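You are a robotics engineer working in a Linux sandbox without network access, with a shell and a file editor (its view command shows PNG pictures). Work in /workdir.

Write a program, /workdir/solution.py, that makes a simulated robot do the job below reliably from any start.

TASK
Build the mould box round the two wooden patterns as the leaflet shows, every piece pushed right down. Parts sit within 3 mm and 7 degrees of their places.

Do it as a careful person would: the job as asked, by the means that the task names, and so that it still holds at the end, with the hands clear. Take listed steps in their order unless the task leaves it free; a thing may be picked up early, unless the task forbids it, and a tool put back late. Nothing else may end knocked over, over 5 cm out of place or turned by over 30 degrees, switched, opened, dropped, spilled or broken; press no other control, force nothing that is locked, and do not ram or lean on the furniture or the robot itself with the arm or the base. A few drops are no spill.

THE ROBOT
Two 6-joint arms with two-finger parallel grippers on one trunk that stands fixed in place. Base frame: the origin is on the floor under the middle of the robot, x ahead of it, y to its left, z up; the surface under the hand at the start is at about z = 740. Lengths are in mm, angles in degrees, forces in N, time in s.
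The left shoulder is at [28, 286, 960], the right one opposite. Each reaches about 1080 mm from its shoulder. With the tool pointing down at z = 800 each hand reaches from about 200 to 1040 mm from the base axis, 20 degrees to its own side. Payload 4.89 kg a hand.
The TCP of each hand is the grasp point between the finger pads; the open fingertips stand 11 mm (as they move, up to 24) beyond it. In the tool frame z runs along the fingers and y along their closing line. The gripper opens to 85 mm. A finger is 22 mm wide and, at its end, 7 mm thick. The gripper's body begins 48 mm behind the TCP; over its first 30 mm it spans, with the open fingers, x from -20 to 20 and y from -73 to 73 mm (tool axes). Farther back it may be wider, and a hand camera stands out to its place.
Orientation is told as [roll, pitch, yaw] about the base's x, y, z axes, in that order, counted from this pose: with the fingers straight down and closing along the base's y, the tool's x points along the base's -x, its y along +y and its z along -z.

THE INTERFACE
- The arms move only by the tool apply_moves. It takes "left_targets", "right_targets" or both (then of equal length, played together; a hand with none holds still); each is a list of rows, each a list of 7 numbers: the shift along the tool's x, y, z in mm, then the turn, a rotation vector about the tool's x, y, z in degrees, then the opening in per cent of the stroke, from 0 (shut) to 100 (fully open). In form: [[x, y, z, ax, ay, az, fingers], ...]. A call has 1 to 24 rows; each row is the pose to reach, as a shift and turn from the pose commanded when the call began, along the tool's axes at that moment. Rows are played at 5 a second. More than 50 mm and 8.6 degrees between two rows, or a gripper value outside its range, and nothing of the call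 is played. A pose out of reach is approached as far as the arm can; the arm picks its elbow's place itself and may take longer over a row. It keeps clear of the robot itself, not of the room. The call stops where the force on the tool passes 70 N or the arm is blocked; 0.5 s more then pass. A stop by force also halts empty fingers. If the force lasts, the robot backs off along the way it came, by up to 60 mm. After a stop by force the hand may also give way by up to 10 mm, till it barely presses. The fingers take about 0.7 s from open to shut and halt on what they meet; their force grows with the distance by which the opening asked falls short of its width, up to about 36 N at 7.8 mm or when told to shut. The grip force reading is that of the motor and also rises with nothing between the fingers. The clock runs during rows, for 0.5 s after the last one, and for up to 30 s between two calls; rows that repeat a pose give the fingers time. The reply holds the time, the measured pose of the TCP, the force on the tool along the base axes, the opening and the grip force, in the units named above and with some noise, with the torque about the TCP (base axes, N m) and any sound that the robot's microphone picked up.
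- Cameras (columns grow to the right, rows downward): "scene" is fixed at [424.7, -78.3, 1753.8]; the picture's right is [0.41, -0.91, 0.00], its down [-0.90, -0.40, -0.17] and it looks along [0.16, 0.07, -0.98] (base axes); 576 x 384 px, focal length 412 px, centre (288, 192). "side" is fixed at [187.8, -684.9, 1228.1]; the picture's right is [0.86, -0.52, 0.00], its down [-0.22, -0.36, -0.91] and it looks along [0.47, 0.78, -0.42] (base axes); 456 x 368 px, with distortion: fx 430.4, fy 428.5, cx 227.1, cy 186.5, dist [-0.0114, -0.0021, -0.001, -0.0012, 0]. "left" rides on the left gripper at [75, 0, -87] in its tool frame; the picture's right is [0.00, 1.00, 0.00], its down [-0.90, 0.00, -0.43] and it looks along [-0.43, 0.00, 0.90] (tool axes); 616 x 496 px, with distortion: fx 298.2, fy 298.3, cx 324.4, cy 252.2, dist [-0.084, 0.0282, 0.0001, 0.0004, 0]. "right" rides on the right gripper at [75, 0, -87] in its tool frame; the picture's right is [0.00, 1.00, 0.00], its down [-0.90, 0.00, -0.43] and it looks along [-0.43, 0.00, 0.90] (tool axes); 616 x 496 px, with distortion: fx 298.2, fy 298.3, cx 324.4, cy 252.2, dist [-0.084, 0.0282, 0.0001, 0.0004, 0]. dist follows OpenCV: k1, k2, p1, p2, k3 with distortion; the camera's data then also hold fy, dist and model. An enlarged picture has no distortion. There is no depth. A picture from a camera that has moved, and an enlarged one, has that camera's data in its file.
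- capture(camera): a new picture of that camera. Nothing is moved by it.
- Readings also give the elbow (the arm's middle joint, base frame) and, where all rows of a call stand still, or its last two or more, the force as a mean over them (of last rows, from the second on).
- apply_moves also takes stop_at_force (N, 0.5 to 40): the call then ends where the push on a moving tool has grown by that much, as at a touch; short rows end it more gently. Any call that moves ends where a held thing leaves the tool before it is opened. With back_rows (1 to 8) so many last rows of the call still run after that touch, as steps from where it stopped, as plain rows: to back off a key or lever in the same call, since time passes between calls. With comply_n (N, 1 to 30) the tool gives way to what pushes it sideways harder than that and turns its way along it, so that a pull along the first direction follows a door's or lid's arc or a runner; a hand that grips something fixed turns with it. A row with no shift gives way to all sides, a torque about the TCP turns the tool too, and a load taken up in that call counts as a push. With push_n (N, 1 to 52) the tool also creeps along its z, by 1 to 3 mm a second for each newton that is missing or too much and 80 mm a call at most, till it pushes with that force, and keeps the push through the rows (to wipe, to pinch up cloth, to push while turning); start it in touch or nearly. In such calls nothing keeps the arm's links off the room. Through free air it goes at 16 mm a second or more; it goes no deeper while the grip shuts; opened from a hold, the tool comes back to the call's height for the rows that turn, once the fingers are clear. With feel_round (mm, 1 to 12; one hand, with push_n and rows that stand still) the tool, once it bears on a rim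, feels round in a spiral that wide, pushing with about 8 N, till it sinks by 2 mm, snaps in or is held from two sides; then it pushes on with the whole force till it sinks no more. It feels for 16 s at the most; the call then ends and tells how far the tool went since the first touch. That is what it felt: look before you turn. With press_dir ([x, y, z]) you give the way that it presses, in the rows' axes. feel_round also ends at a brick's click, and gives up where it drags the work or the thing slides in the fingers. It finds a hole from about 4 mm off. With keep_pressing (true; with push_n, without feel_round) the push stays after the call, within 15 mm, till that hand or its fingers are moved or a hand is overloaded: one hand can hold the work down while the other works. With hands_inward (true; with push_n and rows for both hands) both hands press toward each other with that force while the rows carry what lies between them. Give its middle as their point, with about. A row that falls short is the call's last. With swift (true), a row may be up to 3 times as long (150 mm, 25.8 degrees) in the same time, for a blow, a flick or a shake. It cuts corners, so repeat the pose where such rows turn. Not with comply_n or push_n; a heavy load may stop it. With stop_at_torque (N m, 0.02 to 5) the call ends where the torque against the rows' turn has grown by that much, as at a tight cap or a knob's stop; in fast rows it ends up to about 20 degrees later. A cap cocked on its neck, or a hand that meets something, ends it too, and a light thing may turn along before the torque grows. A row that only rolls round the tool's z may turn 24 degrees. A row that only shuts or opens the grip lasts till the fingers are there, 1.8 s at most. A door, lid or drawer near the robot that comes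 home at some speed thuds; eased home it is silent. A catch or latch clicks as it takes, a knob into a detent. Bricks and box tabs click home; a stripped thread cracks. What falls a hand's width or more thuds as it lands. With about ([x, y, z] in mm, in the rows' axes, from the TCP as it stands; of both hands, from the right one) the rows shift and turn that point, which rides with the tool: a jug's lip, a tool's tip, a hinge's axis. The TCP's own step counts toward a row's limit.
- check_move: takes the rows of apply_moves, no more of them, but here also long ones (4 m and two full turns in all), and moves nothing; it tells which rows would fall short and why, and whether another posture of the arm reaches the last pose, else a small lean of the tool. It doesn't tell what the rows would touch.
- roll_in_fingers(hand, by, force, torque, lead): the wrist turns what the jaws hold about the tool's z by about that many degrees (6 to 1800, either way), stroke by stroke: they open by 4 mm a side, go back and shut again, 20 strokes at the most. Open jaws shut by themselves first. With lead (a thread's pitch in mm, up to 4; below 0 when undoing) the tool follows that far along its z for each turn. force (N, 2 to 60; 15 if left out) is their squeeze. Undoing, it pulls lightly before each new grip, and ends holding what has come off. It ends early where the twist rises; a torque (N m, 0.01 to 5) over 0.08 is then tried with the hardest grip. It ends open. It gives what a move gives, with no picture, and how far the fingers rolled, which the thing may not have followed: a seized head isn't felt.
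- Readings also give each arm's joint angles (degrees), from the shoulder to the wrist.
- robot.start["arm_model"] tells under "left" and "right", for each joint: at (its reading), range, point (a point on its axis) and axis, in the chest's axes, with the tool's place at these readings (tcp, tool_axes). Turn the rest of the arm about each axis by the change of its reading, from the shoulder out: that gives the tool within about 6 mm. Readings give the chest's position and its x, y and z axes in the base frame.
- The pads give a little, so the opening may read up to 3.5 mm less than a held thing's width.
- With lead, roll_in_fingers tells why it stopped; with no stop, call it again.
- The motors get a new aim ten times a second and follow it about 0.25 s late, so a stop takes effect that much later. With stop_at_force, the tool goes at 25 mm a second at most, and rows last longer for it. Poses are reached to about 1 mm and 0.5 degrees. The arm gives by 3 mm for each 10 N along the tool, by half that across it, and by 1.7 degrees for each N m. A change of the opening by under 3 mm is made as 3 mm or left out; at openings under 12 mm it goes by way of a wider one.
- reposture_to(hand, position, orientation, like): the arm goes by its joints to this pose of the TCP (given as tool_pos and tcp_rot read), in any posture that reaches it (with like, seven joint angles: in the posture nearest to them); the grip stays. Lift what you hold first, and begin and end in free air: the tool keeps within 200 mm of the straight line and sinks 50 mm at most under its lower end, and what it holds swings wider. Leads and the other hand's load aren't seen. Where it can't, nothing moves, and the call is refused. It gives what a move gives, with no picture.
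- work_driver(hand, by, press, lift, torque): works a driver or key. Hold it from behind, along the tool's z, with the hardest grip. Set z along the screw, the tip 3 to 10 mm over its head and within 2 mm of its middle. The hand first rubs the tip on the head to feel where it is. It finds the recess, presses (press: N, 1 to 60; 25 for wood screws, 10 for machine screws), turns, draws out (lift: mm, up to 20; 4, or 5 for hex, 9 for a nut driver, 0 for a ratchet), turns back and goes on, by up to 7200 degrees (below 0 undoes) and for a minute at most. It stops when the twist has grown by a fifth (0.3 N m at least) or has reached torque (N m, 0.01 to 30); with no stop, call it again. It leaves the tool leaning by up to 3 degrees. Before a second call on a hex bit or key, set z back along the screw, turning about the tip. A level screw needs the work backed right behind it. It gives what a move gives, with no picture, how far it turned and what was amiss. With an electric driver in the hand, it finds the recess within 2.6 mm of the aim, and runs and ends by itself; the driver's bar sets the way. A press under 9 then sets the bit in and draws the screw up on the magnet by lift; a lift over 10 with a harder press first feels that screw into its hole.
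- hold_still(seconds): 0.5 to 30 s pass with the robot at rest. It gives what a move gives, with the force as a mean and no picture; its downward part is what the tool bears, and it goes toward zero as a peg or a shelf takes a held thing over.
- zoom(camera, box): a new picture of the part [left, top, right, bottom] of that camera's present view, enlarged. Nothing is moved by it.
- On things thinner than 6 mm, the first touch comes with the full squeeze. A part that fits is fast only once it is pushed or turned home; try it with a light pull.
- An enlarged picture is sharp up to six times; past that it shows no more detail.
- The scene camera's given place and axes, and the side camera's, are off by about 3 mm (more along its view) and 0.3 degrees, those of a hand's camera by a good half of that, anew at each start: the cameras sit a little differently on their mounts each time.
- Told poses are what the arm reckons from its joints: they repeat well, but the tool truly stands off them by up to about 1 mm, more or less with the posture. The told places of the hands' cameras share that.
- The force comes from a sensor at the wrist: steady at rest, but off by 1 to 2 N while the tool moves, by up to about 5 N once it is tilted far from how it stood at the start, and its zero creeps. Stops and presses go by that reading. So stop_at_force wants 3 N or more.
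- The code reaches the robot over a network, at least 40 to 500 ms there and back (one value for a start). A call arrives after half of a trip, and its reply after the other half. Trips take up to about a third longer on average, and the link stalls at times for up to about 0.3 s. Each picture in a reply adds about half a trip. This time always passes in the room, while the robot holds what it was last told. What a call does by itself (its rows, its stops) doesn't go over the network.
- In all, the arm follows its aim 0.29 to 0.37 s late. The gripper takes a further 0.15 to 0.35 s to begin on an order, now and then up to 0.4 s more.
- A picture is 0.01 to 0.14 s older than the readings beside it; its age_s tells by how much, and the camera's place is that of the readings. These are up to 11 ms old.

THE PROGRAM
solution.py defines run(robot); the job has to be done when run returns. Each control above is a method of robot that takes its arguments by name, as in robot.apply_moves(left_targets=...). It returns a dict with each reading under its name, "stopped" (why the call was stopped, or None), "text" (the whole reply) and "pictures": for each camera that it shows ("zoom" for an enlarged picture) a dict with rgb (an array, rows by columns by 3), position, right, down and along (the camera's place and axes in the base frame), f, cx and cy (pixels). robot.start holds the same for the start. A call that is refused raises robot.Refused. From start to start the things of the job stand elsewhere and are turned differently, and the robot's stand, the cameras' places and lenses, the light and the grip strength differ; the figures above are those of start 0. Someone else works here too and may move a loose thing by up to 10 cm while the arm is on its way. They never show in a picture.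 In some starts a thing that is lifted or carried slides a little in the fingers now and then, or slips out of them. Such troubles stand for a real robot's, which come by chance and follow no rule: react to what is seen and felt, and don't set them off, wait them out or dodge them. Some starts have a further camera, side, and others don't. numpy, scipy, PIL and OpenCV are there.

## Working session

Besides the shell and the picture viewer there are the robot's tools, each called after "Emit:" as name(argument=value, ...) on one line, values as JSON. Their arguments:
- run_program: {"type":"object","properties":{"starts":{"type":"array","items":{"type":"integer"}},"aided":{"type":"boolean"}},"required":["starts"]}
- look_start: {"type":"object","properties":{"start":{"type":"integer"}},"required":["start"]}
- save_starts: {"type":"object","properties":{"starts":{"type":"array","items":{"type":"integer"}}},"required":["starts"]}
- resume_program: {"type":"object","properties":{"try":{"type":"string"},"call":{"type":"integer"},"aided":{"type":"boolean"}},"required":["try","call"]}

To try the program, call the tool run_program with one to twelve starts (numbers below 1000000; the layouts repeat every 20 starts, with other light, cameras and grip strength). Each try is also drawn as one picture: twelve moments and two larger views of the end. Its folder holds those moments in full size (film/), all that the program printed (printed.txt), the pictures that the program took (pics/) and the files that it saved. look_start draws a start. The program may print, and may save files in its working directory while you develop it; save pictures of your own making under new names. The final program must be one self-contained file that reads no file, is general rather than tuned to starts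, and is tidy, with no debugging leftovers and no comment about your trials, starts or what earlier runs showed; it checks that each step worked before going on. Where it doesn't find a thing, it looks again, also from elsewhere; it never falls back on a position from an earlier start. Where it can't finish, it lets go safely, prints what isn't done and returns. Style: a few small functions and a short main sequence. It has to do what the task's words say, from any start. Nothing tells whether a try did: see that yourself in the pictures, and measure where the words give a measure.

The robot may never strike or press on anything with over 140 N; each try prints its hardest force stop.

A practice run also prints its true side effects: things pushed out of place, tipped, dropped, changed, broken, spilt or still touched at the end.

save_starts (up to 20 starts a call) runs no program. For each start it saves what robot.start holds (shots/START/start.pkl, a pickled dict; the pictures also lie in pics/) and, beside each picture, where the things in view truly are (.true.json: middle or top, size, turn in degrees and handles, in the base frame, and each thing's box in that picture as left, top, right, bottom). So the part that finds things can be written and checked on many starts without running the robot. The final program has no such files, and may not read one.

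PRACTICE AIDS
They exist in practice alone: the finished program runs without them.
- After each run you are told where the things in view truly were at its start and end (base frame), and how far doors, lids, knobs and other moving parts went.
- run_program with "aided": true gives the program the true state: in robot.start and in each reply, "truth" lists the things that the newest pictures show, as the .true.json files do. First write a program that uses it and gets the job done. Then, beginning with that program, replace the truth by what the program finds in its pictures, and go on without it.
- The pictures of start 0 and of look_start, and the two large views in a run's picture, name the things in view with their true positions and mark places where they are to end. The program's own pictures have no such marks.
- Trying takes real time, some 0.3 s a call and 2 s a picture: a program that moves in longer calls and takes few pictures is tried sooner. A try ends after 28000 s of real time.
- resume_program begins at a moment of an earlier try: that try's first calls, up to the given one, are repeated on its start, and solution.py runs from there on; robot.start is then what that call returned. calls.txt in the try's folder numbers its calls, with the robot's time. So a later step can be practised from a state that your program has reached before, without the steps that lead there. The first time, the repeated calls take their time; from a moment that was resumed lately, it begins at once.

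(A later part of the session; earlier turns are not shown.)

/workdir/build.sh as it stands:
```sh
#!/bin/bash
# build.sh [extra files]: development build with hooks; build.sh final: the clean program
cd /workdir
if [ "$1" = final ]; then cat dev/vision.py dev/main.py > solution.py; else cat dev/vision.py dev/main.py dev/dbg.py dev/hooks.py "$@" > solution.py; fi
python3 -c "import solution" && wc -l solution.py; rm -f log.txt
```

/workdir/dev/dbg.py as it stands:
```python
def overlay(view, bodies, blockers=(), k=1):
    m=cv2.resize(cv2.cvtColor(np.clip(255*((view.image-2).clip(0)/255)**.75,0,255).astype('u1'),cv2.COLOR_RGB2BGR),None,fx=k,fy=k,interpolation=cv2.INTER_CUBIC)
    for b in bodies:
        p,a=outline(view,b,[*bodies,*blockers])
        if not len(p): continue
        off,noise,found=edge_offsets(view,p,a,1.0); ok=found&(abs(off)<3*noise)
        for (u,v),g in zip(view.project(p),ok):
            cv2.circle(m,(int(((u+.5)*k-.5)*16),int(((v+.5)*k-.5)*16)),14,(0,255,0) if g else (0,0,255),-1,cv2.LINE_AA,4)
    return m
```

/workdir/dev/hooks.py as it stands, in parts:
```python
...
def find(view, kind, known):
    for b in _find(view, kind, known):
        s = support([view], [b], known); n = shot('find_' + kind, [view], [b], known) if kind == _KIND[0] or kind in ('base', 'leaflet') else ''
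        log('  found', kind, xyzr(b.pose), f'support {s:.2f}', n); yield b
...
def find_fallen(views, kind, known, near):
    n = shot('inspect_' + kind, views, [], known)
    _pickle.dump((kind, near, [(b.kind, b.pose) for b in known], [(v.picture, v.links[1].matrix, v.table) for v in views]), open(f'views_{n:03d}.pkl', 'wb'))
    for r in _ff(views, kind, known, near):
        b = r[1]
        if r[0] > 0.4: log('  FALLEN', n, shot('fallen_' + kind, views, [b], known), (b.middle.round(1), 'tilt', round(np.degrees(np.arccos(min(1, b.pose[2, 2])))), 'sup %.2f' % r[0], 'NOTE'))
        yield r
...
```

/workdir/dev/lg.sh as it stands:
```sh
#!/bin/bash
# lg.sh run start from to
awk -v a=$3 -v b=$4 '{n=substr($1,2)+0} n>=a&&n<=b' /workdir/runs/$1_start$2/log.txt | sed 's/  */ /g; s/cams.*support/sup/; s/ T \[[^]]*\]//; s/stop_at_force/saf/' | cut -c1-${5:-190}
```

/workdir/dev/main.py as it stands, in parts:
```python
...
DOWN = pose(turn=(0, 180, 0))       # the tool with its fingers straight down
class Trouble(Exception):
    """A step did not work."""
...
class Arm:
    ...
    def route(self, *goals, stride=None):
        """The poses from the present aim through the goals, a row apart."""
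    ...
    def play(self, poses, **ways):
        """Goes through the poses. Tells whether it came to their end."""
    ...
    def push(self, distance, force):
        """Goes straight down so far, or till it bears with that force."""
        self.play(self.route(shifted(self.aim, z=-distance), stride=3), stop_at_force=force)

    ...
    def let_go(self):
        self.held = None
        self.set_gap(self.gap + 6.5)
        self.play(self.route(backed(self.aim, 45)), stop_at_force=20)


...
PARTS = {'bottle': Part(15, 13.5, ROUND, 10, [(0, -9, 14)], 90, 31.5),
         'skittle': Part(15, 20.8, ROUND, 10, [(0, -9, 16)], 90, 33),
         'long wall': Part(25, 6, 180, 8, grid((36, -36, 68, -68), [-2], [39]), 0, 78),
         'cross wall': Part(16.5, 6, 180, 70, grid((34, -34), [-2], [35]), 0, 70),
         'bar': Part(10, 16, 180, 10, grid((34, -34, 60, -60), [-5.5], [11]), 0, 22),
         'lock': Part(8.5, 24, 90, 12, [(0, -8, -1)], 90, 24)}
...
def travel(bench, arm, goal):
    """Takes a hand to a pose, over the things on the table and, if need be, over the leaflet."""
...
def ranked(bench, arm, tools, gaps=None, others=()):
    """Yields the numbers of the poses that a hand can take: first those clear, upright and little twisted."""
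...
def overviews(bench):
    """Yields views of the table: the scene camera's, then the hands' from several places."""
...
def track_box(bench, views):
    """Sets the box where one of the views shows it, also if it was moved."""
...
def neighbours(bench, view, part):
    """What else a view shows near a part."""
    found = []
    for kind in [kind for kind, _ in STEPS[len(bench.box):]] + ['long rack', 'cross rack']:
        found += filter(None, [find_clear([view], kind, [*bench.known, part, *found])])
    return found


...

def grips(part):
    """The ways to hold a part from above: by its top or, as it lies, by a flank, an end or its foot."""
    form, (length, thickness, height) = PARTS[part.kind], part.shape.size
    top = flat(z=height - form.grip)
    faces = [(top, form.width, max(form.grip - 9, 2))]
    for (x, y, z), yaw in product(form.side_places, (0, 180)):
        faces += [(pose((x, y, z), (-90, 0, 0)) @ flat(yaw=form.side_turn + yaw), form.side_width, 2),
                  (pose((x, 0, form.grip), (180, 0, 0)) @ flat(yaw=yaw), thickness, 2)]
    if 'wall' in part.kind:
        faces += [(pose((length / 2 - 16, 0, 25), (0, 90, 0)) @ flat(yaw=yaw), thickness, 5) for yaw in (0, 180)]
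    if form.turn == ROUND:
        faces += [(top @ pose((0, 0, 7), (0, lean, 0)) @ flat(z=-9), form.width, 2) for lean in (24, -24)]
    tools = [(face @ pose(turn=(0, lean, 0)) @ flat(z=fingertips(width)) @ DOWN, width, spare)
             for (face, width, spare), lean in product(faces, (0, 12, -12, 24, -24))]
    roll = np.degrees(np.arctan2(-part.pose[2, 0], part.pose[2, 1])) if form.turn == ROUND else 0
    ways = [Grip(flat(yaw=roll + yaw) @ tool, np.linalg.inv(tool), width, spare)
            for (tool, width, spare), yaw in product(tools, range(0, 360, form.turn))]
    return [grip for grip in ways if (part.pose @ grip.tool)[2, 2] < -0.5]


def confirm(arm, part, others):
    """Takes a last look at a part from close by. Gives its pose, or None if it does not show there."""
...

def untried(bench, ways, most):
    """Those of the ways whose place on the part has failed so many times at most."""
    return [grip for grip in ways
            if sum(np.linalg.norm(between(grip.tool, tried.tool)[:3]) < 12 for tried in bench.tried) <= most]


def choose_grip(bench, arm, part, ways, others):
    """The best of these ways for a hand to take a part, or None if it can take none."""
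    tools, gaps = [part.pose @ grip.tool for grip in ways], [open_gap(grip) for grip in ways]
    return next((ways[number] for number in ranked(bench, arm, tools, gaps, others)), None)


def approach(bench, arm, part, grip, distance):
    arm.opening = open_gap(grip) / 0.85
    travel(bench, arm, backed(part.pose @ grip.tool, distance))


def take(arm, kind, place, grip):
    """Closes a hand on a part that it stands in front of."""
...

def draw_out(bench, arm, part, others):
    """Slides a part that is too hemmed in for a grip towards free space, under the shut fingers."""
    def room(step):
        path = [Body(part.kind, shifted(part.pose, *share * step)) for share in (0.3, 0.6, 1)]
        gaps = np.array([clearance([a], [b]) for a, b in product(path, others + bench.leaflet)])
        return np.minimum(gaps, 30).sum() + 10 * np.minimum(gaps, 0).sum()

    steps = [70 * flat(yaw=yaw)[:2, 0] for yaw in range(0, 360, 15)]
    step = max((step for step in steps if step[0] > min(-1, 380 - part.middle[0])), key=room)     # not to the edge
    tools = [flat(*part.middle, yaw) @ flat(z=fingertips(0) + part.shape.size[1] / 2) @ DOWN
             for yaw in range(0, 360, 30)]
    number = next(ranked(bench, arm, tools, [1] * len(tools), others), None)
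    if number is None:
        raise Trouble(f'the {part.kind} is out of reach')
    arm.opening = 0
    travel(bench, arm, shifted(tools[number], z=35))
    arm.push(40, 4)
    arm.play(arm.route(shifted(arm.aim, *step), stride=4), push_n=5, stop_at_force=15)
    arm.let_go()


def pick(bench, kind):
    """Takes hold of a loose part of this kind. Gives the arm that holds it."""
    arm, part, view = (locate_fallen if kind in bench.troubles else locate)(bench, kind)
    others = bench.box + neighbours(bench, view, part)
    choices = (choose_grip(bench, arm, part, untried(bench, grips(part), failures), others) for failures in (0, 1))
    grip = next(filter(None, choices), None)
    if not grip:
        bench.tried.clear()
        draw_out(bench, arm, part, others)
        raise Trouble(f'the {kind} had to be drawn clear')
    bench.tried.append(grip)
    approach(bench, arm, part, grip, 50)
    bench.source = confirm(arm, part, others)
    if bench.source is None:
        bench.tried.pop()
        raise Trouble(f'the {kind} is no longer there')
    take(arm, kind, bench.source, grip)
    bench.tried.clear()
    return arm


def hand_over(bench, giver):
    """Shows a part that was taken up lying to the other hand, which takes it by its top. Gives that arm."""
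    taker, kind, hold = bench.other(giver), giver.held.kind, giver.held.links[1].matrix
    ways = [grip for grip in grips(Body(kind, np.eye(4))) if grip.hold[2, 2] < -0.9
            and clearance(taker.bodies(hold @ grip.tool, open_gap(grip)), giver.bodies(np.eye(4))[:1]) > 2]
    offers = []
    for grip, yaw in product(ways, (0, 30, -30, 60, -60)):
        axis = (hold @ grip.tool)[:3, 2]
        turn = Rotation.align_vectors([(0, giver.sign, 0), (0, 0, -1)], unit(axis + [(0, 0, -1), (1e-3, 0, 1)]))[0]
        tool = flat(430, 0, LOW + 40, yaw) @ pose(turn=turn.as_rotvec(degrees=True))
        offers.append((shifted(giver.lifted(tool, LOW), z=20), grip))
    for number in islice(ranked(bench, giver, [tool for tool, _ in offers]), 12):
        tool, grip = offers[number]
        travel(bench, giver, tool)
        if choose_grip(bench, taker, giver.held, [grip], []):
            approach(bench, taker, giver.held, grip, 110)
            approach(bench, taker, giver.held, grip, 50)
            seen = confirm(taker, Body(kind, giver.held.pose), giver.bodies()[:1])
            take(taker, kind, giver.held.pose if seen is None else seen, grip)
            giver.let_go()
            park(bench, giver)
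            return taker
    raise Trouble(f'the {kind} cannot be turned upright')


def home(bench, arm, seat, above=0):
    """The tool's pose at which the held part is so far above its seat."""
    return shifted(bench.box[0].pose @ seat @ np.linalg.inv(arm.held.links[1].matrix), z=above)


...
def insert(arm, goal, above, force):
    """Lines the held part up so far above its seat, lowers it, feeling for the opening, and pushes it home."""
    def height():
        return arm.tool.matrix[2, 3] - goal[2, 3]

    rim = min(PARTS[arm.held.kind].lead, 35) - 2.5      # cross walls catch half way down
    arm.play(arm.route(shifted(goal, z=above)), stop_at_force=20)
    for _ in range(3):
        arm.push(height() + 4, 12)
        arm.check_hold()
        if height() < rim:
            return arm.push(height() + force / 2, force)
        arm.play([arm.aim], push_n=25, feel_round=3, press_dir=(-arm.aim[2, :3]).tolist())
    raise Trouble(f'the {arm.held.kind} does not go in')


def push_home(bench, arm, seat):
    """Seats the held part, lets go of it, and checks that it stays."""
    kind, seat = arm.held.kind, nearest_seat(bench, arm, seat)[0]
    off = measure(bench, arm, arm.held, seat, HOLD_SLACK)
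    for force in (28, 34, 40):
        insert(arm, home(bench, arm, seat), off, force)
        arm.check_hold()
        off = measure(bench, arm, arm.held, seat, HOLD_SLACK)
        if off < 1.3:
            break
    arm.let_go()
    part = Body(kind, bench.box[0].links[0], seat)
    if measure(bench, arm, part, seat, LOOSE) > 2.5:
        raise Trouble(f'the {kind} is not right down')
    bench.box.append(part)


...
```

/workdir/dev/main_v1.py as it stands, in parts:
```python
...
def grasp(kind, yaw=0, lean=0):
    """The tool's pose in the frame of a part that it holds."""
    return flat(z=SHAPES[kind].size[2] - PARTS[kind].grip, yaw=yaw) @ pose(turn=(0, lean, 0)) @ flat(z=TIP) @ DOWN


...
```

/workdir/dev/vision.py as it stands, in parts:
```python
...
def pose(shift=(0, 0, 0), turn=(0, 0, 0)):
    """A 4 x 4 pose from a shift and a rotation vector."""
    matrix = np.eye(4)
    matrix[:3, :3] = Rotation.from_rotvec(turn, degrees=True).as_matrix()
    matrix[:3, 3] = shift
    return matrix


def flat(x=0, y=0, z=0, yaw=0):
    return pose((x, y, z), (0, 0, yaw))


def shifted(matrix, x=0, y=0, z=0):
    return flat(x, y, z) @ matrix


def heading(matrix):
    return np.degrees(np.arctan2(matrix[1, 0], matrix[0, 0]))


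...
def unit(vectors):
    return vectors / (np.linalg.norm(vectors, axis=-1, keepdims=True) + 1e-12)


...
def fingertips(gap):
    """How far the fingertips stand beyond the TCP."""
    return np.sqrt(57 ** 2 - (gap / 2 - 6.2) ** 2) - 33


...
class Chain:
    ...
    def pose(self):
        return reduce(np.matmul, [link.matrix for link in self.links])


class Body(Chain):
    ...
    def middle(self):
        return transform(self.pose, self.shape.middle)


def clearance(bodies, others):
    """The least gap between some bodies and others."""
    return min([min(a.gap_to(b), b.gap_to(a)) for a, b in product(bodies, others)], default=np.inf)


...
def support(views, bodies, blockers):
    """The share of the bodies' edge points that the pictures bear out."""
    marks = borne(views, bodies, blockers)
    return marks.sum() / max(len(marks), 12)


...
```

```bash
cd /workdir; python3 - <<'E'
m=open('dev/main.py').read()
def rep(s,a,b):
    assert s.count(a)==1,(s.count(a),a); return s.replace(a,b)
a=m.index('def draw_out'); b=m.index('def pick(')
m=m[:a]+'''def ways_out(part, others):
    """Level shifts that take a part away from the others, but not to the table's edge, the freest first."""
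    def room(step):
        path = [Body(part.kind, shifted(part.pose, *share * step)) for share in (0.3, 0.6, 1)]
        gaps = np.array([clearance([a], [b]) for a, b in product(path, others)])
        return np.minimum(gaps, 30).sum() + 10 * np.minimum(gaps, 0).sum()

    steps = [70 * flat(yaw=yaw)[:3, 0] for yaw in range(0, 360, 15)]
    return sorted((step for step in steps if step[0] > min(-1, 380 - part.middle[0])), key=room, reverse=True)[:8]


def slide_out(bench, arm, part, others):
    """Frees a part that is too hemmed in for a grip. The shut fingers drag a wall and push any other part."""
    dragged = 'wall' in part.kind
    for step in ways_out(part, others + bench.leaflet):
        behind = 0 if dragged else ((part.middle - part.corners) @ unit(step)).max() + 14
        tools = [flat(*part.middle - behind * unit(step), yaw) @ flat(z=fingertips(0) + 3) @ DOWN
                 for yaw in range(0, 360, 30)]
        for number in ranked(bench, arm, tools, [1] * len(tools), others):
            arm.opening = 0
            travel(bench, arm, shifted(tools[number], z=35))
            arm.push(40, 4)
            arm.play(arm.route(shifted(arm.aim, *step), stride=4), stop_at_force=15, **{'push_n': 5} if dragged else {})
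            return arm.let_go()
    raise Trouble(f'the {part.kind} is out of reach')


'''+m[b:]
m=rep(m,'''        draw_out(bench, arm, part, others)
        raise Trouble(f'the {kind} had to be drawn clear')''','''        slide_out(bench, arm, part, others)
        raise Trouble(f'the {kind} had to be slid clear')''')
m=rep(m,"insert(arm, home(bench, arm, seat), off, force)","insert(arm, home(bench, arm, seat), off + 2 * (off > 4), force)")
m=rep(m,"for force in (28, 34, 40):","for force in (28, 32, 36, 40):")
m=rep(m,"# cross walls catch half way down","# a cross wall meets its slots half way down")
open('dev/main.py','w').write(m)
h=open('dev/hooks.py').read().replace('draw_out','slide_out'); open('dev/hooks.py','w').write(h)
open('dev/resume.py','w').write('''

# ================= practice shim: begins with so many parts on the box and does a few more
_add3 = add; _I = [0]
def add(bench, kind, seat):
    i = _I[0]; _I[0] += 1
    if i < _DONE: return bench.box.append(Body(kind, bench.box[0].links[0], seat))
    if i >= _DONE + _MORE: raise Trouble('shim done')
    if i == _DONE: bench.troubles.append(kind); track_box(bench, overviews(bench))
    _add3(bench, kind, seat)
def find_clear2(views, kind, known):
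    return next((body for view in views for body in islice(find(view, kind, known), 3) if support([view], [body], known) > 0.3), None)
_survey = survey
def survey(bench):
    global find_clear
    f = find_clear; find_clear = find_clear2; _survey(bench); find_clear = f
_run3 = run
def run(robot):
    import sys; sys.tracebacklimit = 0
    _run3(robot); raise SystemError('practice shim')
''')
E
echo "_DONE, _MORE = 1, 1" > dev/cfg2.py; ./build.sh dev/resume.py dev/cfg2.py; sed -n '70,78p' runs/026_start127/calls.txt | cut -c1-150;  sed -n '322,330p' runs/026_start128/calls.txt | cut -c1-100; sed -n '558,566p' runs/026_start124/calls.txt | cut -c1-100
```

```text
1290 solution.py
70 100.7 s apply_moves
71 106.0 s apply_moves
72 107.2 s apply_moves
73 108.1 s apply_moves
74 110.8 s apply_moves
75 111.0 s zoom
76 111.1 s zoom
77 111.3 s zoom
78 111.5 s check_move
322 574.2 s apply_moves
323 576.0 s apply_moves
324 578.7 s apply_moves
325 579.8 s apply_moves
326 582.6 s apply_moves
327 582.8 s zoom
328 583.5 s zoom
329 584.0 s check_move
330 587.9 s apply_moves
558 824.1 s apply_moves
559 825.7 s apply_moves
560 828.3 s apply_moves
561 829.3 s apply_moves
562 833.9 s apply_moves
563 833.9 s zoom
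564 834.0 s zoom
565 834.4 s zoom
566 834.5 s check_move
```

Emit:
resume_program(try="026_start127", call=74)

```text
start 127: the program crashed; ended at 111 s after 0 calls; force stops 0; side effects: none; picture: runs/028_start127/film.png
truly, at the start (base frame, mm): mould box base middle [568.0, -99.0, 758.0], turned -96.0 degrees; bottle pattern middle [513.0, 84.0, 770.0], turned -53.0 degrees; skittle pattern middle [419.0, 78.0, 770.0], turned 50.0 degrees; long wall middle [639.0, 146.0, 785.0], turned -85.0 degrees; long wall middle [686.0, 151.0, 785.0], turned -85.0 degrees; cross wall middle [508.0, -292.0, 781.0], turned -22.0 degrees; cross wall middle [491.0, -335.0, 781.0], turned -22.0 degrees; cross wall middle [475.0, -378.0, 781.0], turned -22.0 degrees; hold-down bar middle [701.0, -236.0, 751.0], turned -120.0 degrees; corner lock middle [443.0, -83.0, 751.0], turned 82.0 degrees; corner lock middle [423.0, -3.0, 751.0], turned -112.0 degrees; corner lock middle [370.0, -371.0, 751.0], turned 176.0 degrees; corner lock middle [577.0, -355.0, 751.0], turned -103.0 degrees; long wall rack middle [663.0, 149.0, 751.0], turned -85.0 degrees; cross wall rack middle [491.0, -335.0, 751.0], turned -112.0 degrees; leaflet middle [897.0, -57.0, 873.0], turned -90.0 degrees
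truly, at the end (base frame, mm): mould box base middle [568.0, -99.0, 758.0], turned -96.0 degrees; bottle pattern middle [571.0, -70.0, 796.0], turned -54.0 degrees; skittle pattern middle [723.0, 86.0, 755.0], turned -47.0 degrees; long wall middle [639.0, 146.0, 785.0], turned -85.0 degrees; long wall middle [686.0, 151.0, 785.0], turned -85.0 degrees; cross wall middle [508.0, -292.0, 781.0], turned -22.0 degrees; cross wall middle [491.0, -335.0, 781.0], turned -22.0 degrees; cross wall middle [475.0, -378.0, 781.0], turned -22.0 degrees; hold-down bar middle [701.0, -236.0, 751.0], turned -120.0 degrees; corner lock middle [443.0, -83.0, 751.0], turned 82.0 degrees; corner lock middle [423.0, -3.0, 751.0], turned -112.0 degrees; corner lock middle [370.0, -371.0, 751.0], turned 176.0 degrees; corner lock middle [577.0, -355.0, 751.0], turned -103.0 degrees; cross wall rack middle [491.0, -335.0, 751.0], turned -112.0 degrees
KeyError: 'left'

SystemError: practice shim
```

```bash
cd /workdir; python3 - <<'E'
s=open('dev/resume.py').read()
s=s.replace("    _run3(robot);","    for c in ('scene', 'left', 'right'): robot.start['pictures'][c] = robot.capture(camera=c)['pictures'][c]\n    _run3(robot);")
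open('dev/resume.py','w').write(s)
E
./build.sh dev/resume.py dev/cfg2.py
```

```text
1291 solution.py
```

Emit:
resume_program(try="026_start127", call=74)

```text
start 127: the program crashed; ended at 452 s after 167 calls; force stops 0; side effects: none; picture: runs/029_start127/film.png
truly, at the start (base frame, mm): mould box base middle [568.0, -99.0, 758.0], turned -96.0 degrees; bottle pattern middle [513.0, 84.0, 770.0], turned -53.0 degrees; skittle pattern middle [419.0, 78.0, 770.0], turned 50.0 degrees; long wall middle [639.0, 146.0, 785.0], turned -85.0 degrees; long wall middle [686.0, 151.0, 785.0], turned -85.0 degrees; cross wall middle [508.0, -292.0, 781.0], turned -22.0 degrees; cross wall middle [491.0, -335.0, 781.0], turned -22.0 degrees; cross wall middle [475.0, -378.0, 781.0], turned -22.0 degrees; hold-down bar middle [701.0, -236.0, 751.0], turned -120.0 degrees; corner lock middle [443.0, -83.0, 751.0], turned 82.0 degrees; corner lock middle [423.0, -3.0, 751.0], turned -112.0 degrees; corner lock middle [370.0, -371.0, 751.0], turned 176.0 degrees; corner lock middle [577.0, -355.0, 751.0], turned -103.0 degrees; long wall rack middle [663.0, 149.0, 751.0], turned -85.0 degrees; cross wall rack middle [491.0, -335.0, 751.0], turned -112.0 degrees; leaflet middle [897.0, -57.0, 873.0], turned -90.0 degrees
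truly, at the end (base frame, mm): mould box base middle [568.0, -99.0, 758.0], turned -96.0 degrees; bottle pattern middle [571.0, -70.0, 796.0], turned -54.0 degrees; skittle pattern middle [565.0, -129.0, 796.0], turned -50.0 degrees; long wall middle [639.0, 146.0, 785.0], turned -85.0 degrees; long wall middle [686.0, 151.0, 785.0], turned -85.0 degrees; cross wall middle [508.0, -292.0, 781.0], turned -22.0 degrees; cross wall middle [491.0, -335.0, 781.0], turned -22.0 degrees; cross wall middle [475.0, -378.0, 781.0], turned -22.0 degrees; hold-down bar middle [701.0, -236.0, 751.0], turned -120.0 degrees; corner lock middle [443.0, -83.0, 751.0], turned 82.0 degrees; corner lock middle [423.0, -3.0, 751.0], turned -112.0 degrees; corner lock middle [370.0, -371.0, 751.0], turned 176.0 degrees; corner lock middle [577.0, -355.0, 751.0], turned -103.0 degrees; cross wall rack middle [491.0, -335.0, 751.0], turned -112.0 degrees
Trying again, as the skittle had to be slid clear.
Stopped, as shim done. Not built in: long wall, long wall, cross wall, cross wall, cross wall, bar, lock, lock, lock, lock
SystemError: practice shim
```

```bash
cd /workdir; grep -c PICK runs/026_start128/log.txt; grep PICK runs/026_start128/log.txt | tail -2; echo "_DONE, _MORE = 4, 3" > dev/cfg2.py; ./build.sh dev/resume.py dev/cfg2.py
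```

```text
5
[119 197s] === PICK long wall [  0. -33.  18.]
[203 325s] === PICK cross wall [ 0.  0. 26.]
1291 solution.py
```

Emit:
resume_program(try="026_start128", call=326)

```text
start 128: the program crashed; ended at 1619 s after 531 calls; force stops 0; side effects: none; picture: runs/030_start128/film.png
truly, at the start (base frame, mm): mould box base middle [601.0, 57.0, 758.0], turned 50.0 degrees; bottle pattern middle [367.0, 232.0, 770.0], turned 31.0 degrees; skittle pattern middle [439.0, 213.0, 770.0], turned -1.0 degrees; long wall middle [595.0, 327.0, 785.0], turned -79.0 degrees; long wall middle [642.0, 336.0, 785.0], turned -79.0 degrees; cross wall middle [719.0, -141.0, 781.0], turned -1.0 degrees; cross wall middle [718.0, -187.0, 781.0], turned -1.0 degrees; cross wall middle [717.0, -233.0, 781.0], turned -1.0 degrees; hold-down bar middle [392.0, 9.0, 751.0], turned -120.0 degrees; corner lock middle [348.0, 160.0, 751.0], turned 20.0 degrees; corner lock middle [429.0, -294.0, 751.0], turned 179.0 degrees; corner lock middle [370.0, -101.0, 751.0], turned 178.0 degrees; corner lock middle [613.0, -125.0, 751.0], turned 34.0 degrees; long wall rack middle [619.0, 331.0, 751.0], turned -79.0 degrees; cross wall rack middle [718.0, -187.0, 751.0], turned -91.0 degrees; leaflet middle [876.0, 93.0, 873.0], turned -85.0 degrees
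truly, at the end (base frame, mm): mould box base middle [601.0, 57.0, 758.0], turned 50.0 degrees; bottle pattern middle [621.0, 80.0, 796.0], turned 10.0 degrees; skittle pattern middle [582.0, 35.0, 796.0], turned -9.0 degrees; long wall middle [577.0, 78.0, 797.0], turned 50.0 degrees; long wall middle [627.0, 36.0, 797.0], turned 50.0 degrees; cross wall middle [602.0, 57.0, 801.0], turned -40.0 degrees; cross wall middle [708.0, -374.0, 784.0], turned -6.0 degrees; cross wall middle [706.0, -401.0, 781.0], turned -6.0 degrees; hold-down bar middle [392.0, 9.0, 751.0], turned -120.0 degrees; corner lock middle [348.0, 160.0, 751.0], turned 20.0 degrees; corner lock middle [429.0, -294.0, 751.0], turned 179.0 degrees; corner lock middle [370.0, -101.0, 751.0], turned 178.0 degrees; corner lock middle [613.0, -125.0, 751.0], turned 34.0 degrees
Trying again, as the cross wall is not in the fingers.
Trying again, as the cross wall is not in the fingers.
Trying again, as the cross wall is not in the fingers.
Trying again, as the cross wall is not in the fingers.
Trying again, as the cross wall is not in the fingers.
Trying again, as the cross wall is not in the fingers.
Trying again, as the cross wall had to be slid clear.
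Trying again, as the cross wall is not in the fingers.
Trying again, as the cross wall is not in the fingers.
Trying again, as the cross wall is not in the fingers.
Trying again, as the cross wall is not in the fingers.
Stopped, as the cross wall could not be put in. Not built in: cross wall, cross wall, bar, lock, lock, lock, lock
SystemError: practice shim
```

```bash
cd /workdir; grep -n "take \|took\|TROUBLE\|slide_out\|PICK" runs/030_start128/log.txt | sed 's/  */ /g' | cut -c1-170 | grep -v "\-\- take"; n=$(grep "slide_out" runs/030_start128/log.txt | head -1 | sed 's/\[\([0-9]*\) .*/\1/'); dev/lg.sh 030 128 $n $((n+8))
```

```text
3:[3 477s] === PICK cross wall [ 0. 0. 26.]
45:[46 582s] take right [ 719.46 -183. 759.23 -44.78 0.1 178.42] ['cross wall', 'lock']
46:[47 583s] took 15 [ 719.34 -184.31 757.74 -44.83 0.15 178.55] support 0.98 tool [ 753.9 -163.04 829.35 -45.2 1.17 -26.62]
52:[51 594s] TROUBLE in take the cross wall is not in the fingers
87:[85 664s] take right [477.09 -27.72 742.22 90.23 -0.19 -59.82] ['cross wall', 'bar', 'lock', 'lock', 'lock', 'lock']
88:[86 664s] took 23 [478.48 -28.94 741.73 90.18 -0.09 -59.8 ] support 0.95 tool [463.65 -74.62 806.19 -0.13 -0.27 -84.81]
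103:[100 698s] take left [434.12 -36.78 906.17 45. 0. 120. ] ['hand']
104:[101 699s] took 24 [433.31 -40.2 905.63 44.95 0.07 119.98] support 0.96 tool [512.42 8.23 996.23 -22.44 38.95 -34.91]
130:[129 772s] === PICK cross wall [-60. 0. 26.]
157:[162 831s] take right [ 718.49 -200.78 760.77 -44.78 0.11 177.92] ['cross wall', 'lock']
158:[163 832s] took 35 [ 718.55 -200.86 759.51 -44.79 0.29 178.15] support 0.98 tool [ 753.44 -181.85 830.65 -45.29 1.53 -27.01]
164:[167 843s] TROUBLE in take the cross wall is not in the fingers
194:[203 904s] take right [ 717.76 -217.74 761.08 -44.72 0.08 176.86] ['cross wall', 'lock']
195:[204 904s] took 42 [ 718.78 -218.3 758.32 -44.93 0.58 177.12] support 0.97 tool [ 684.86 -194.92 831.07 -45.22 2.42 -28.18]
201:[208 914s] TROUBLE in take the cross wall is not in the fingers
230:[243 965s] take right [ 717.81 -235.07 761. 45.45 -0.69 -2.84] ['cross wall', 'lock']
231:[244 966s] took 49 [ 718.16 -234.9 759.62 45.56 -0.51 -2.86] support 0.91 tool [ 752.01 -216.73 831.85 -44.5 1.76 -28.33]
237:[248 975s] TROUBLE in take the cross wall is not in the fingers
266:[283 1026s] take right [ 717.35 -252.17 760.96 -45.36 0.11 176.21] ['cross wall', 'lock']
267:[284 1027s] took 56 [ 717.81 -252.23 759.16 -45.46 0.12 176.25] support 0.96 tool [ 752.48 -234.25 831.29 -44.55 2.86 -28.83]
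273:[288 1036s] TROUBLE in take the cross wall is not in the fingers
301:[322 1090s] take right [ 716.52 -268.54 760.63 -45.38 0.05 174.88] ['cross wall', 'lock']
302:[323 1091s] took 63 [ 717.15 -268.84 758.87 -45.41 0.23 174.98] support 0.98 tool [ 684.4 -245.41 830.88 -44.44 3.95 -30.14]
308:[327 1101s] TROUBLE in take the cross wall is not in the fingers
334:[358 1147s] -- slide_out NOTE
341:[365 1165s] TROUBLE in pick the cross wall had to be slid clear
369:[399 1213s] take right [ 714.82 -279.83 761.51 45.16 0.11 -4.29] ['cross wall', 'lock']
370:[400 1214s] took 76 [ 715.39 -279.77 759.21 45.27 -0.1 -4.36] support 0.99 tool [ 682.57 -256.91 831.77 -44.7 3.44 -29.25]
376:[404 1223s] TROUBLE in take the cross wall is not in the fingers
404:[438 1273s] take right [ 712.76 -297.16 761.22 45.29 0.04 -3.55] ['cross wall', 'lock']
405:[439 1274s] took 83 [ 713.28 -297.24 759.46 45.4 -0.08 -3.57] support 0.93 tool [ 748. -279.02 831.44 -44.62 2.8 -28.53]
411:[443 1283s] TROUBLE in take the cross wall is not in the fingers
440:[478 1336s] take right [ 712.14 -313.5 760.9 45.45 -0.05 -4.84] ['cross wall', 'lock']
441:[479 1337s] took 90 [ 712.35 -313.72 759.07 45.55 -0.63 -4.45] support 0.96 tool [ 747.65 -296.35 831.23 -44.39 3.71 -29.86]
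447:[483 1346s] TROUBLE in take the cross wall is not in the fingers
477:[519 1405s] take right [ 710.99 -330.89 760.86 -45.49 0.12 174.78] ['cross wall', 'lock']
478:[520 1405s] took 97 [ 711.25 -330.85 759.43 -45.59 0.2 174.94] support 0.95 tool [ 746.32 -314.11 831.07 -44.33 4. -30.16]
484:[524 1416s] TROUBLE in take the cross wall is not in the fingers
485:[524 1416s] TROUBLE in add the cross wall could not be put in
[358 1146s] found cross wall [ 711.2 -342.72 745.51 0. -0.02 175.68] support 0.77 69
[358 1146s] found lock [ 612.72 -122.65 740.05 -0. -0.01 33.42] support 0.96 
[358 1147s] -- slide_out NOTE
[360 1151s] r 7 [712.7, -312.9, 890.9] [-0.1, -0.1, 30.2] F [0.0, -0.3, -0.5] gap 0.0 
[361 1153s] r 2 {'saf': 10} [712.9, -312.2, 847.4] [-0.1, -0.1, 30.2] F [-0.2, -0.9, -0.3] gap 0.0 
[362 1155s] r 14 {'saf': 4} [713.4, -312.1, 820.6] [-0.1, -0.1, 30.2] F [-0.5, 0.4, -0.3] gap 0.0 STOP row 11 (right hand): force 
[363 1160s] r 18 {'saf': 15, 'push_n': 5} [713.7, -243.0, 786.1] [-0.3, -0.1, 30.2] F [-0.6, -3.4, 5.8] gap 0.0 
[364 1163s] r 2 [713.7, -242.8, 786.4] [-0.2, -0.1, 30.2] F [0.5, -0.7, 0.6] gap 6.0 
[365 1165s] r 1 {'saf': 20} [713.2, -242.6, 827.9] [-0.2, -0.1, 30.2] F [0.1, -1.1, -1.3] gap 6.0 
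[365 1165s] TROUBLE in pick the cross wall had to be slid clear
[365 1165s] -- withdraw 
[366 1166s] r 2 [713.1, -242.6, 827.9] [-0.1, -0.1, 30.2] F [-0.1, -1.0, -1.5] gap 12.9 grep: warning: stray \ before -
```

```bash
cd /workdir; python3 - <<'E'
m=open('dev/main.py').read()
def rep(s,a,b):
    assert s.count(a)==1,(s.count(a),a); return s.replace(a,b)
a=m.index('def ways_out'); b=m.index('def pick(')
m=m[:a]+'''def swept(bodies, step, shares):
    return [Body(body.kind, shifted(body.pose, *share * step)) for body, share in product(bodies, shares)]


def ways_out(part, others):
    """Level shifts that take a part away from the others, but not to the table's edge, the freest first."""
    def room(step):
        gaps = np.array([clearance([a], [b]) for a, b in product(swept([part], step, (0.3, 0.6, 1)), others)])
        return np.minimum(gaps, 30).sum() + 10 * np.minimum(gaps, 0).sum()

    steps = [70 * flat(yaw=heading(part.pose) + yaw)[:3, 0] for yaw in range(0, 360, 15)]
    return sorted((step for step in steps if step[0] > min(-1, 380 - part.middle[0])), key=room, reverse=True)[:14]


def slide_out(bench, arm, part, others):
    """Frees a part that gives no grip. The shut fingers drag a flat wall and push anything else."""
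    press = {'push_n': 5} if 'wall' in part.kind and abs(part.pose[2, 1]) > 0.9 else {}
    for step in ways_out(part, others + bench.leaflet):
        behind = 0 if press else ((part.middle - part.corners) @ unit(step)).max() + 14
        tools = [flat(*part.middle - behind * unit(step), yaw) @ flat(z=fingertips(0) + 3) @ DOWN
                 for yaw in range(0, 360, 30)]
        for number in ranked(bench, arm, tools, [1] * len(tools), swept(others, -step, np.linspace(0, 1, 6))):
            arm.opening = 0
            travel(bench, arm, shifted(tools[number], z=35))
            arm.push(40, 4)
            arm.play(arm.route(shifted(arm.aim, *step), stride=4), stop_at_force=15, **press)
            return arm.let_go()
    raise Trouble(f'the {part.kind} is out of reach')


'''+m[b:]
a=m.index('def untried'); b=m.index('def choose_grip(')
m=m[:a]+m[b:]
m=rep(m,'''    others = bench.box + neighbours(bench, view, part)
    choices = (choose_grip(bench, arm, part, untried(bench, grips(part), failures), others) for failures in (0, 1))
    grip = next(filter(None, choices), None)
    if not grip:
''','''    others, ways = bench.box + neighbours(bench, view, part), grips(part)
    fresh = [way for way in ways if all(np.linalg.norm((way.tool - old.tool)[:, 3]) > 12 for old in bench.tried)]
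    grip = choose_grip(bench, arm, part, fresh, others) or choose_grip(bench, arm, part, ways, others)
    if not grip or len(bench.tried) > 1:
''')
open('dev/main.py','w').write(m)
E
./build.sh dev/resume.py dev/cfg2.py
```

```text
1288 solution.py
```

Emit:
resume_program(try="026_start128", call=326)

```text
start 128: the program crashed; ended at 2682 s after 1003 calls; force stops 0; side effects: none; picture: runs/031_start128/film.png
truly, at the start (base frame, mm): mould box base middle [601.0, 57.0, 758.0], turned 50.0 degrees; bottle pattern middle [367.0, 232.0, 770.0], turned 31.0 degrees; skittle pattern middle [439.0, 213.0, 770.0], turned -1.0 degrees; long wall middle [595.0, 327.0, 785.0], turned -79.0 degrees; long wall middle [642.0, 336.0, 785.0], turned -79.0 degrees; cross wall middle [719.0, -141.0, 781.0], turned -1.0 degrees; cross wall middle [718.0, -187.0, 781.0], turned -1.0 degrees; cross wall middle [717.0, -233.0, 781.0], turned -1.0 degrees; hold-down bar middle [392.0, 9.0, 751.0], turned -120.0 degrees; corner lock middle [348.0, 160.0, 751.0], turned 20.0 degrees; corner lock middle [429.0, -294.0, 751.0], turned 179.0 degrees; corner lock middle [370.0, -101.0, 751.0], turned 178.0 degrees; corner lock middle [613.0, -125.0, 751.0], turned 34.0 degrees; long wall rack middle [619.0, 331.0, 751.0], turned -79.0 degrees; cross wall rack middle [718.0, -187.0, 751.0], turned -91.0 degrees; leaflet middle [876.0, 93.0, 873.0], turned -85.0 degrees
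truly, at the end (base frame, mm): mould box base middle [601.0, 57.0, 758.0], turned 50.0 degrees; bottle pattern middle [621.0, 80.0, 796.0], turned 10.0 degrees; skittle pattern middle [582.0, 35.0, 796.0], turned -9.0 degrees; long wall middle [576.0, 79.0, 797.0], turned 50.0 degrees; long wall middle [626.0, 36.0, 797.0], turned 50.0 degrees; cross wall middle [601.0, 57.0, 801.0], turned -41.0 degrees; cross wall middle [747.0, -350.0, 785.0], turned -11.0 degrees; cross wall middle [738.0, -376.0, 781.0], turned -11.0 degrees; hold-down bar middle [392.0, 9.0, 751.0], turned -120.0 degrees; corner lock middle [348.0, 160.0, 751.0], turned 20.0 degrees; corner lock middle [429.0, -294.0, 751.0], turned 179.0 degrees; corner lock middle [370.0, -101.0, 751.0], turned 178.0 degrees; corner lock middle [613.0, -125.0, 751.0], turned 34.0 degrees; long wall rack middle [619.0, 331.0, 751.0], turned -79.0 degrees
Trying again, as the cross wall is not in the fingers.
Trying again, as the cross wall is not in the fingers.
Trying again, as the cross wall had to be slid clear.
Trying again, as the cross wall had to be slid clear.
Trying again, as the cross wall is not in the fingers.
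Trying again, as the cross wall is not in the fingers.
Trying again, as the cross wall had to be slid clear.
Trying again, as the cross wall had to be slid clear.
Trying again, as the cross wall had to be slid clear.
Trying again, as the fingers met something by the cross wall.
Trying again, as the fingers met something by the cross wall.
Trying again, as the cross wall had to be slid clear.
Trying again, as the cross wall is not in the fingers.
Trying again, as the cross wall is not in the fingers.
Trying again, as the cross wall had to be slid clear.
Trying again, as the cross wall is not in the fingers.
Trying again, as the fingers met something by the cross wall.
Trying again, as the cross wall had to be slid clear.
Trying again, as the cross wall is not in the fingers.
Stopped, as the cross wall could not be put in. Not built in: cross wall, cross wall, bar, lock, lock, lock, lock
SystemError: practice shim
```

```bash
cd /workdir; grep "FALLEN\|TROUBLE\|slide_out\|PICK" runs/031_start128/log.txt | sed "s/  */ /g; s/, 'NOTE')//; s/array//; s/ [0-9]*s\]/]/" | cut -c1-110 | awk '!s[substr($0,index($0,"(("))]++ || !/FALLEN/' | head -44; for n in $(grep "slide_out" runs/031_start128/log.txt | head -3 | sed 's/\[\([0-9]*\) .*/\1/'); do dev/lg.sh 031 128 $n $((n+6)) | grep -v found; done
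```

```text
[3] === PICK cross wall [ 0. 0. 26.]
[24] FALLEN 5 7 (([446.9, -45.4, 741.9]), 'tilt', 90, 'sup 0.85'
[35] FALLEN 10 12 (([ 717.5, -234.1, 780.6]), 'tilt', 6, 'sup 0.66'
[35] FALLEN 10 13 (([ 718.8, -207.6, 784.3]), 'tilt', 45, 'sup 0.90'
[49] TROUBLE in take the cross wall is not in the fingers
[75] FALLEN 19 21 (([446.8, -45.1, 741.8]), 'tilt', 90, 'sup 0.84'
[86] FALLEN 24 26 (([ 716. , -253.9, 780.3]), 'tilt', 6, 'sup 0.69'
[86] FALLEN 24 27 (([ 717.8, -227.4, 784. ]), 'tilt', 45, 'sup 0.89'
[99] TROUBLE in take the cross wall is not in the fingers
[126] FALLEN 33 35 (([446.8, -45.3, 741.6]), 'tilt', 90, 'sup 0.83'
[126] FALLEN 33 36 (([446.8, -45.3, 741.6]), 'tilt', 90, 'sup 0.84'
[137] FALLEN 38 40 (([ 714.4, -272.7, 780.4]), 'tilt', 6, 'sup 0.69'
[137] FALLEN 38 41 (([ 716.7, -246.3, 784.4]), 'tilt', 44, 'sup 0.88'
[143] -- slide_out NOTE
[150] TROUBLE in pick the cross wall had to be slid clear
[176] FALLEN 45 47 (([446.8, -45.3, 741.8]), 'tilt', 90, 'sup 0.84'
[187] FALLEN 50 52 (([ 650. , -249.3, 780.4]), 'tilt', 7, 'sup 0.61'
[187] FALLEN 50 53 (([ 654. , -223.3, 784.2]), 'tilt', 45, 'sup 0.88'
[192] -- slide_out NOTE
[199] TROUBLE in pick the cross wall had to be slid clear
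[225] FALLEN 58 60 (([446.7, -45.3, 742.4]), 'tilt', 90, 'sup 0.78'
[237] FALLEN 63 65 (([ 720.3, -252.9, 780.1]), 'tilt', 6, 'sup 0.66'
[237] FALLEN 63 66 (([ 721.4, -226.4, 783.9]), 'tilt', 45, 'sup 0.89'
[250] TROUBLE in take the cross wall is not in the fingers
[276] FALLEN 72 74 (([446.7, -45.3, 742. ]), 'tilt', 90, 'sup 0.81'
[287] FALLEN 77 79 (([ 720.1, -270. , 779.9]), 'tilt', 6, 'sup 0.67'
[287] FALLEN 77 80 (([ 721.3, -243.4, 783.8]), 'tilt', 45, 'sup 0.85'
[300] TROUBLE in take the cross wall is not in the fingers
[326] FALLEN 86 88 (([446.7, -45.1, 741.8]), 'tilt', 90, 'sup 0.81'
[337] FALLEN 91 93 (([ 719. , -290.6, 779.6]), 'tilt', 6, 'sup 0.68'
[337] FALLEN 91 94 (([ 721.1, -264. , 783.3]), 'tilt', 45, 'sup 0.87'
[342] -- slide_out NOTE
[349] TROUBLE in pick the cross wall had to be slid clear
[375] FALLEN 99 101 (([446.7, -45.3, 741.8]), 'tilt', 90, 'sup 0.84'
[386] FALLEN 104 106 (([ 781.6, -281.6, 780.4]), 'tilt', 6, 'sup 0.70'
[386] FALLEN 104 107 (([ 788.9, -255.2, 784.1]), 'tilt', 45, 'sup 0.86'
[393] -- slide_out NOTE
[400] TROUBLE in pick the cross wall had to be slid clear
[426] FALLEN 111 113 (([446.9, -45.5, 741.9]), 'tilt', 90, 'sup 0.82'
[426] FALLEN 111 115 (([446.9, -45.5, 741.9]), 'tilt', 90, 'sup 0.81'
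[437] FALLEN 116 118 (([ 715.6, -262.7, 779.6]), 'tilt', 6, 'sup 0.71'
[437] FALLEN 116 119 (([ 721.9, -236.7, 783.3]), 'tilt', 45, 'sup 0.85'
[437] FALLEN 116 120 (([ 721.9, -236.7, 783.3]), 'tilt', 45, 'sup 0.84'
[482] -- slide_out NOTE
[143 324s] -- slide_out NOTE
[145 331s] r 11 [782.8, -269.7, 891.3] [-0.2, 0.2, 59.8] F [-0.5, -0.5, -0.9] gap 0.0 
[146 333s] r 3 {'saf': 10} [782.1, -269.7, 846.0] [-0.2, 0.2, 59.8] F [0.0, -0.9, -0.6] gap 0.0 
[147 335s] r 14 {'saf': 4} [782.2, -268.8, 806.3] [-0.2, 0.2, 59.8] F [0.3, -0.7, -0.5] gap 0.0 
[148 340s] r 18 {'saf': 15} [716.2, -246.4, 806.3] [-0.2, 0.2, 59.8] F [0.8, -1.6, -0.2] gap 0.0 
[149 342s] r 2 [716.3, -246.3, 806.3] [-0.2, 0.2, 59.8] F [0.2, -0.8, -0.8] gap 6.0 
[192 450s] -- slide_out NOTE
[194 459s] r 15 [584.8, -219.2, 891.2] [0.2, 0.0, 90.0] F [0.1, -0.4, -0.9] gap 0.0 
[195 463s] r 3 {'saf': 10} [585.0, -219.3, 845.6] [0.2, 0.0, 90.0] F [-0.1, -1.0, -0.6] gap 0.0 
[196 467s] r 14 {'saf': 4} [584.7, -218.9, 806.1] [0.2, 0.0, 90.0] F [-0.1, -0.7, 0.3] gap 0.0 
[197 476s] r 18 {'saf': 15} [654.5, -223.5, 806.2] [0.2, 0.0, 90.0] F [-1.4, -0.9, 0.3] gap 0.0 
[198 480s] r 2 [654.5, -223.5, 806.2] [0.2, 0.0, 90.0] F [0.0, -0.3, -0.4] gap 6.0 
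[342 836s] -- slide_out NOTE
[344 845s] r 15 [653.8, -279.4, 890.8] [0.1, 0.1, 90.0] F [-0.2, -0.4, -0.5] gap 0.0 
[345 847s] r 3 {'saf': 10} [654.0, -278.6, 845.3] [0.1, 0.1, 89.9] F [-0.5, -0.6, -0.5] gap 0.0 
[346 850s] r 14 {'saf': 4} [653.5, -278.6, 805.5] [0.1, 0.1, 89.9] F [-0.7, -0.6, -0.5] gap 0.0 
[347 857s] r 18 {'saf': 15} [721.5, -263.7, 805.8] [0.1, 0.1, 89.9] F [-1.4, -1.0, -0.2] gap 0.0 
[348 859s] r 2 [722.3, -263.7, 806.3] [-0.4, 0.1, 89.9] F [-1.3, -1.7, -0.9] gap 6.0 
```

```bash
cd /workdir; python3 - <<'E'
m=open('dev/main.py').read()
def rep(s,a,b):
    assert s.count(a)==1,(s.count(a),a); return s.replace(a,b)
m=rep(m,'''def grips(part):
    """The ways to hold a part from above: by its top or, as it lies, by a flank, an end or its foot."""
    form, (length, thickness, height) = PARTS[part.kind], part.shape.size
''','''def grips(part, form):
    """The ways to hold a part from above: by its top or, as it lies, by a flank, an end or its foot."""
    length, thickness, height = part.shape.size
''')
m=rep(m,"grips(Body(kind, np.eye(4)))","grips(Body(kind, np.eye(4)), PARTS[kind])")
m=rep(m,'''def approach(''','''def plan_grip(bench, arm, part, others):
    """A grip where none has just failed, or else any, or else a wall's very rim. None if there is no room."""
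    form = PARTS[part.kind]
    ways, rim = grips(part, form), grips(part, form._replace(grip=4)) if 'wall' in part.kind else []
    fresh = [way for way in ways if all(np.linalg.norm((way.tool - old.tool)[:, 3]) > 12 for old in bench.tried)]
    return next(filter(None, (choose_grip(bench, arm, part, some, others) for some in (fresh, ways, rim))), None)


def approach(''')
a=m.index('def pick('); b=m.index('def hand_over(')
m=m[:a]+'''def grasp(bench, arm, part, grip, others):
    """Goes to a part, makes sure that it is still there, and takes hold of it."""
    bench.tried.append(grip)
    approach(bench, arm, part, grip, 50)
    bench.source = confirm(arm, part, others)
    if bench.source is None:
        bench.tried.pop()
        raise Trouble(f'the {part.kind} is no longer there')
    take(arm, part.kind, bench.source, grip)
    bench.tried.clear()


def pick(bench, kind):
    """Takes hold of a loose part of this kind or, first, of its like that it leans on. Gives the arm that holds it."""
    arm, found, view = (locate_fallen if kind in bench.troubles else locate)(bench, kind)
    loose = [*neighbours(bench, view, found), found]
    for part in loose:
        others = bench.box + [body for body in loose if body is not part]
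        grip = part.kind == kind and clearance([part], [found]) < 5 and plan_grip(bench, arm, part, others)
        if grip and len(bench.tried) < 2:
            grasp(bench, arm, part, grip, others)
            return arm
    bench.tried.clear()
    slide_out(bench, arm, found, others)
    raise Trouble(f'the {kind} had to be slid clear')


'''+m[b:]
open('dev/main.py','w').write(m)
E
./build.sh dev/resume.py dev/cfg2.py
```

```text
1302 solution.py
```

Emit:
resume_program(try="026_start128", call=326)

```text
start 128: the program crashed; ended at 1272 s after 327 calls; force stops 0; side effects: none; picture: runs/032_start128/film.png
truly, at the start (base frame, mm): mould box base middle [601.0, 57.0, 758.0], turned 50.0 degrees; bottle pattern middle [367.0, 232.0, 770.0], turned 31.0 degrees; skittle pattern middle [439.0, 213.0, 770.0], turned -1.0 degrees; long wall middle [595.0, 327.0, 785.0], turned -79.0 degrees; long wall middle [642.0, 336.0, 785.0], turned -79.0 degrees; cross wall middle [719.0, -141.0, 781.0], turned -1.0 degrees; cross wall middle [718.0, -187.0, 781.0], turned -1.0 degrees; cross wall middle [717.0, -233.0, 781.0], turned -1.0 degrees; hold-down bar middle [392.0, 9.0, 751.0], turned -120.0 degrees; corner lock middle [348.0, 160.0, 751.0], turned 20.0 degrees; corner lock middle [429.0, -294.0, 751.0], turned 179.0 degrees; corner lock middle [370.0, -101.0, 751.0], turned 178.0 degrees; corner lock middle [613.0, -125.0, 751.0], turned 34.0 degrees; long wall rack middle [619.0, 331.0, 751.0], turned -79.0 degrees; cross wall rack middle [718.0, -187.0, 751.0], turned -91.0 degrees; leaflet middle [876.0, 93.0, 873.0], turned -85.0 degrees
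truly, at the end (base frame, mm): mould box base middle [601.0, 57.0, 758.0], turned 50.0 degrees; bottle pattern middle [621.0, 80.0, 796.0], turned 10.0 degrees; skittle pattern middle [582.0, 35.0, 796.0], turned -9.0 degrees; long wall middle [577.0, 79.0, 797.0], turned 50.0 degrees; long wall middle [627.0, 36.0, 797.0], turned 50.0 degrees; cross wall middle [563.0, 11.0, 801.0], turned -40.0 degrees; cross wall middle [641.0, 103.0, 801.0], turned -40.0 degrees; cross wall middle [602.0, 58.0, 801.0], turned -40.0 degrees; hold-down bar middle [392.0, 9.0, 751.0], turned -120.0 degrees; corner lock middle [348.0, 160.0, 751.0], turned 20.0 degrees; corner lock middle [429.0, -294.0, 751.0], turned 179.0 degrees; corner lock middle [370.0, -101.0, 751.0], turned 178.0 degrees; corner lock middle [613.0, -125.0, 751.0], turned 34.0 degrees
Trying again, as the cross wall is no longer there.
Trying again, as the cross wall is not in the fingers.
Stopped, as shim done. Not built in: bar, lock, lock, lock, lock
SystemError: practice shim
```

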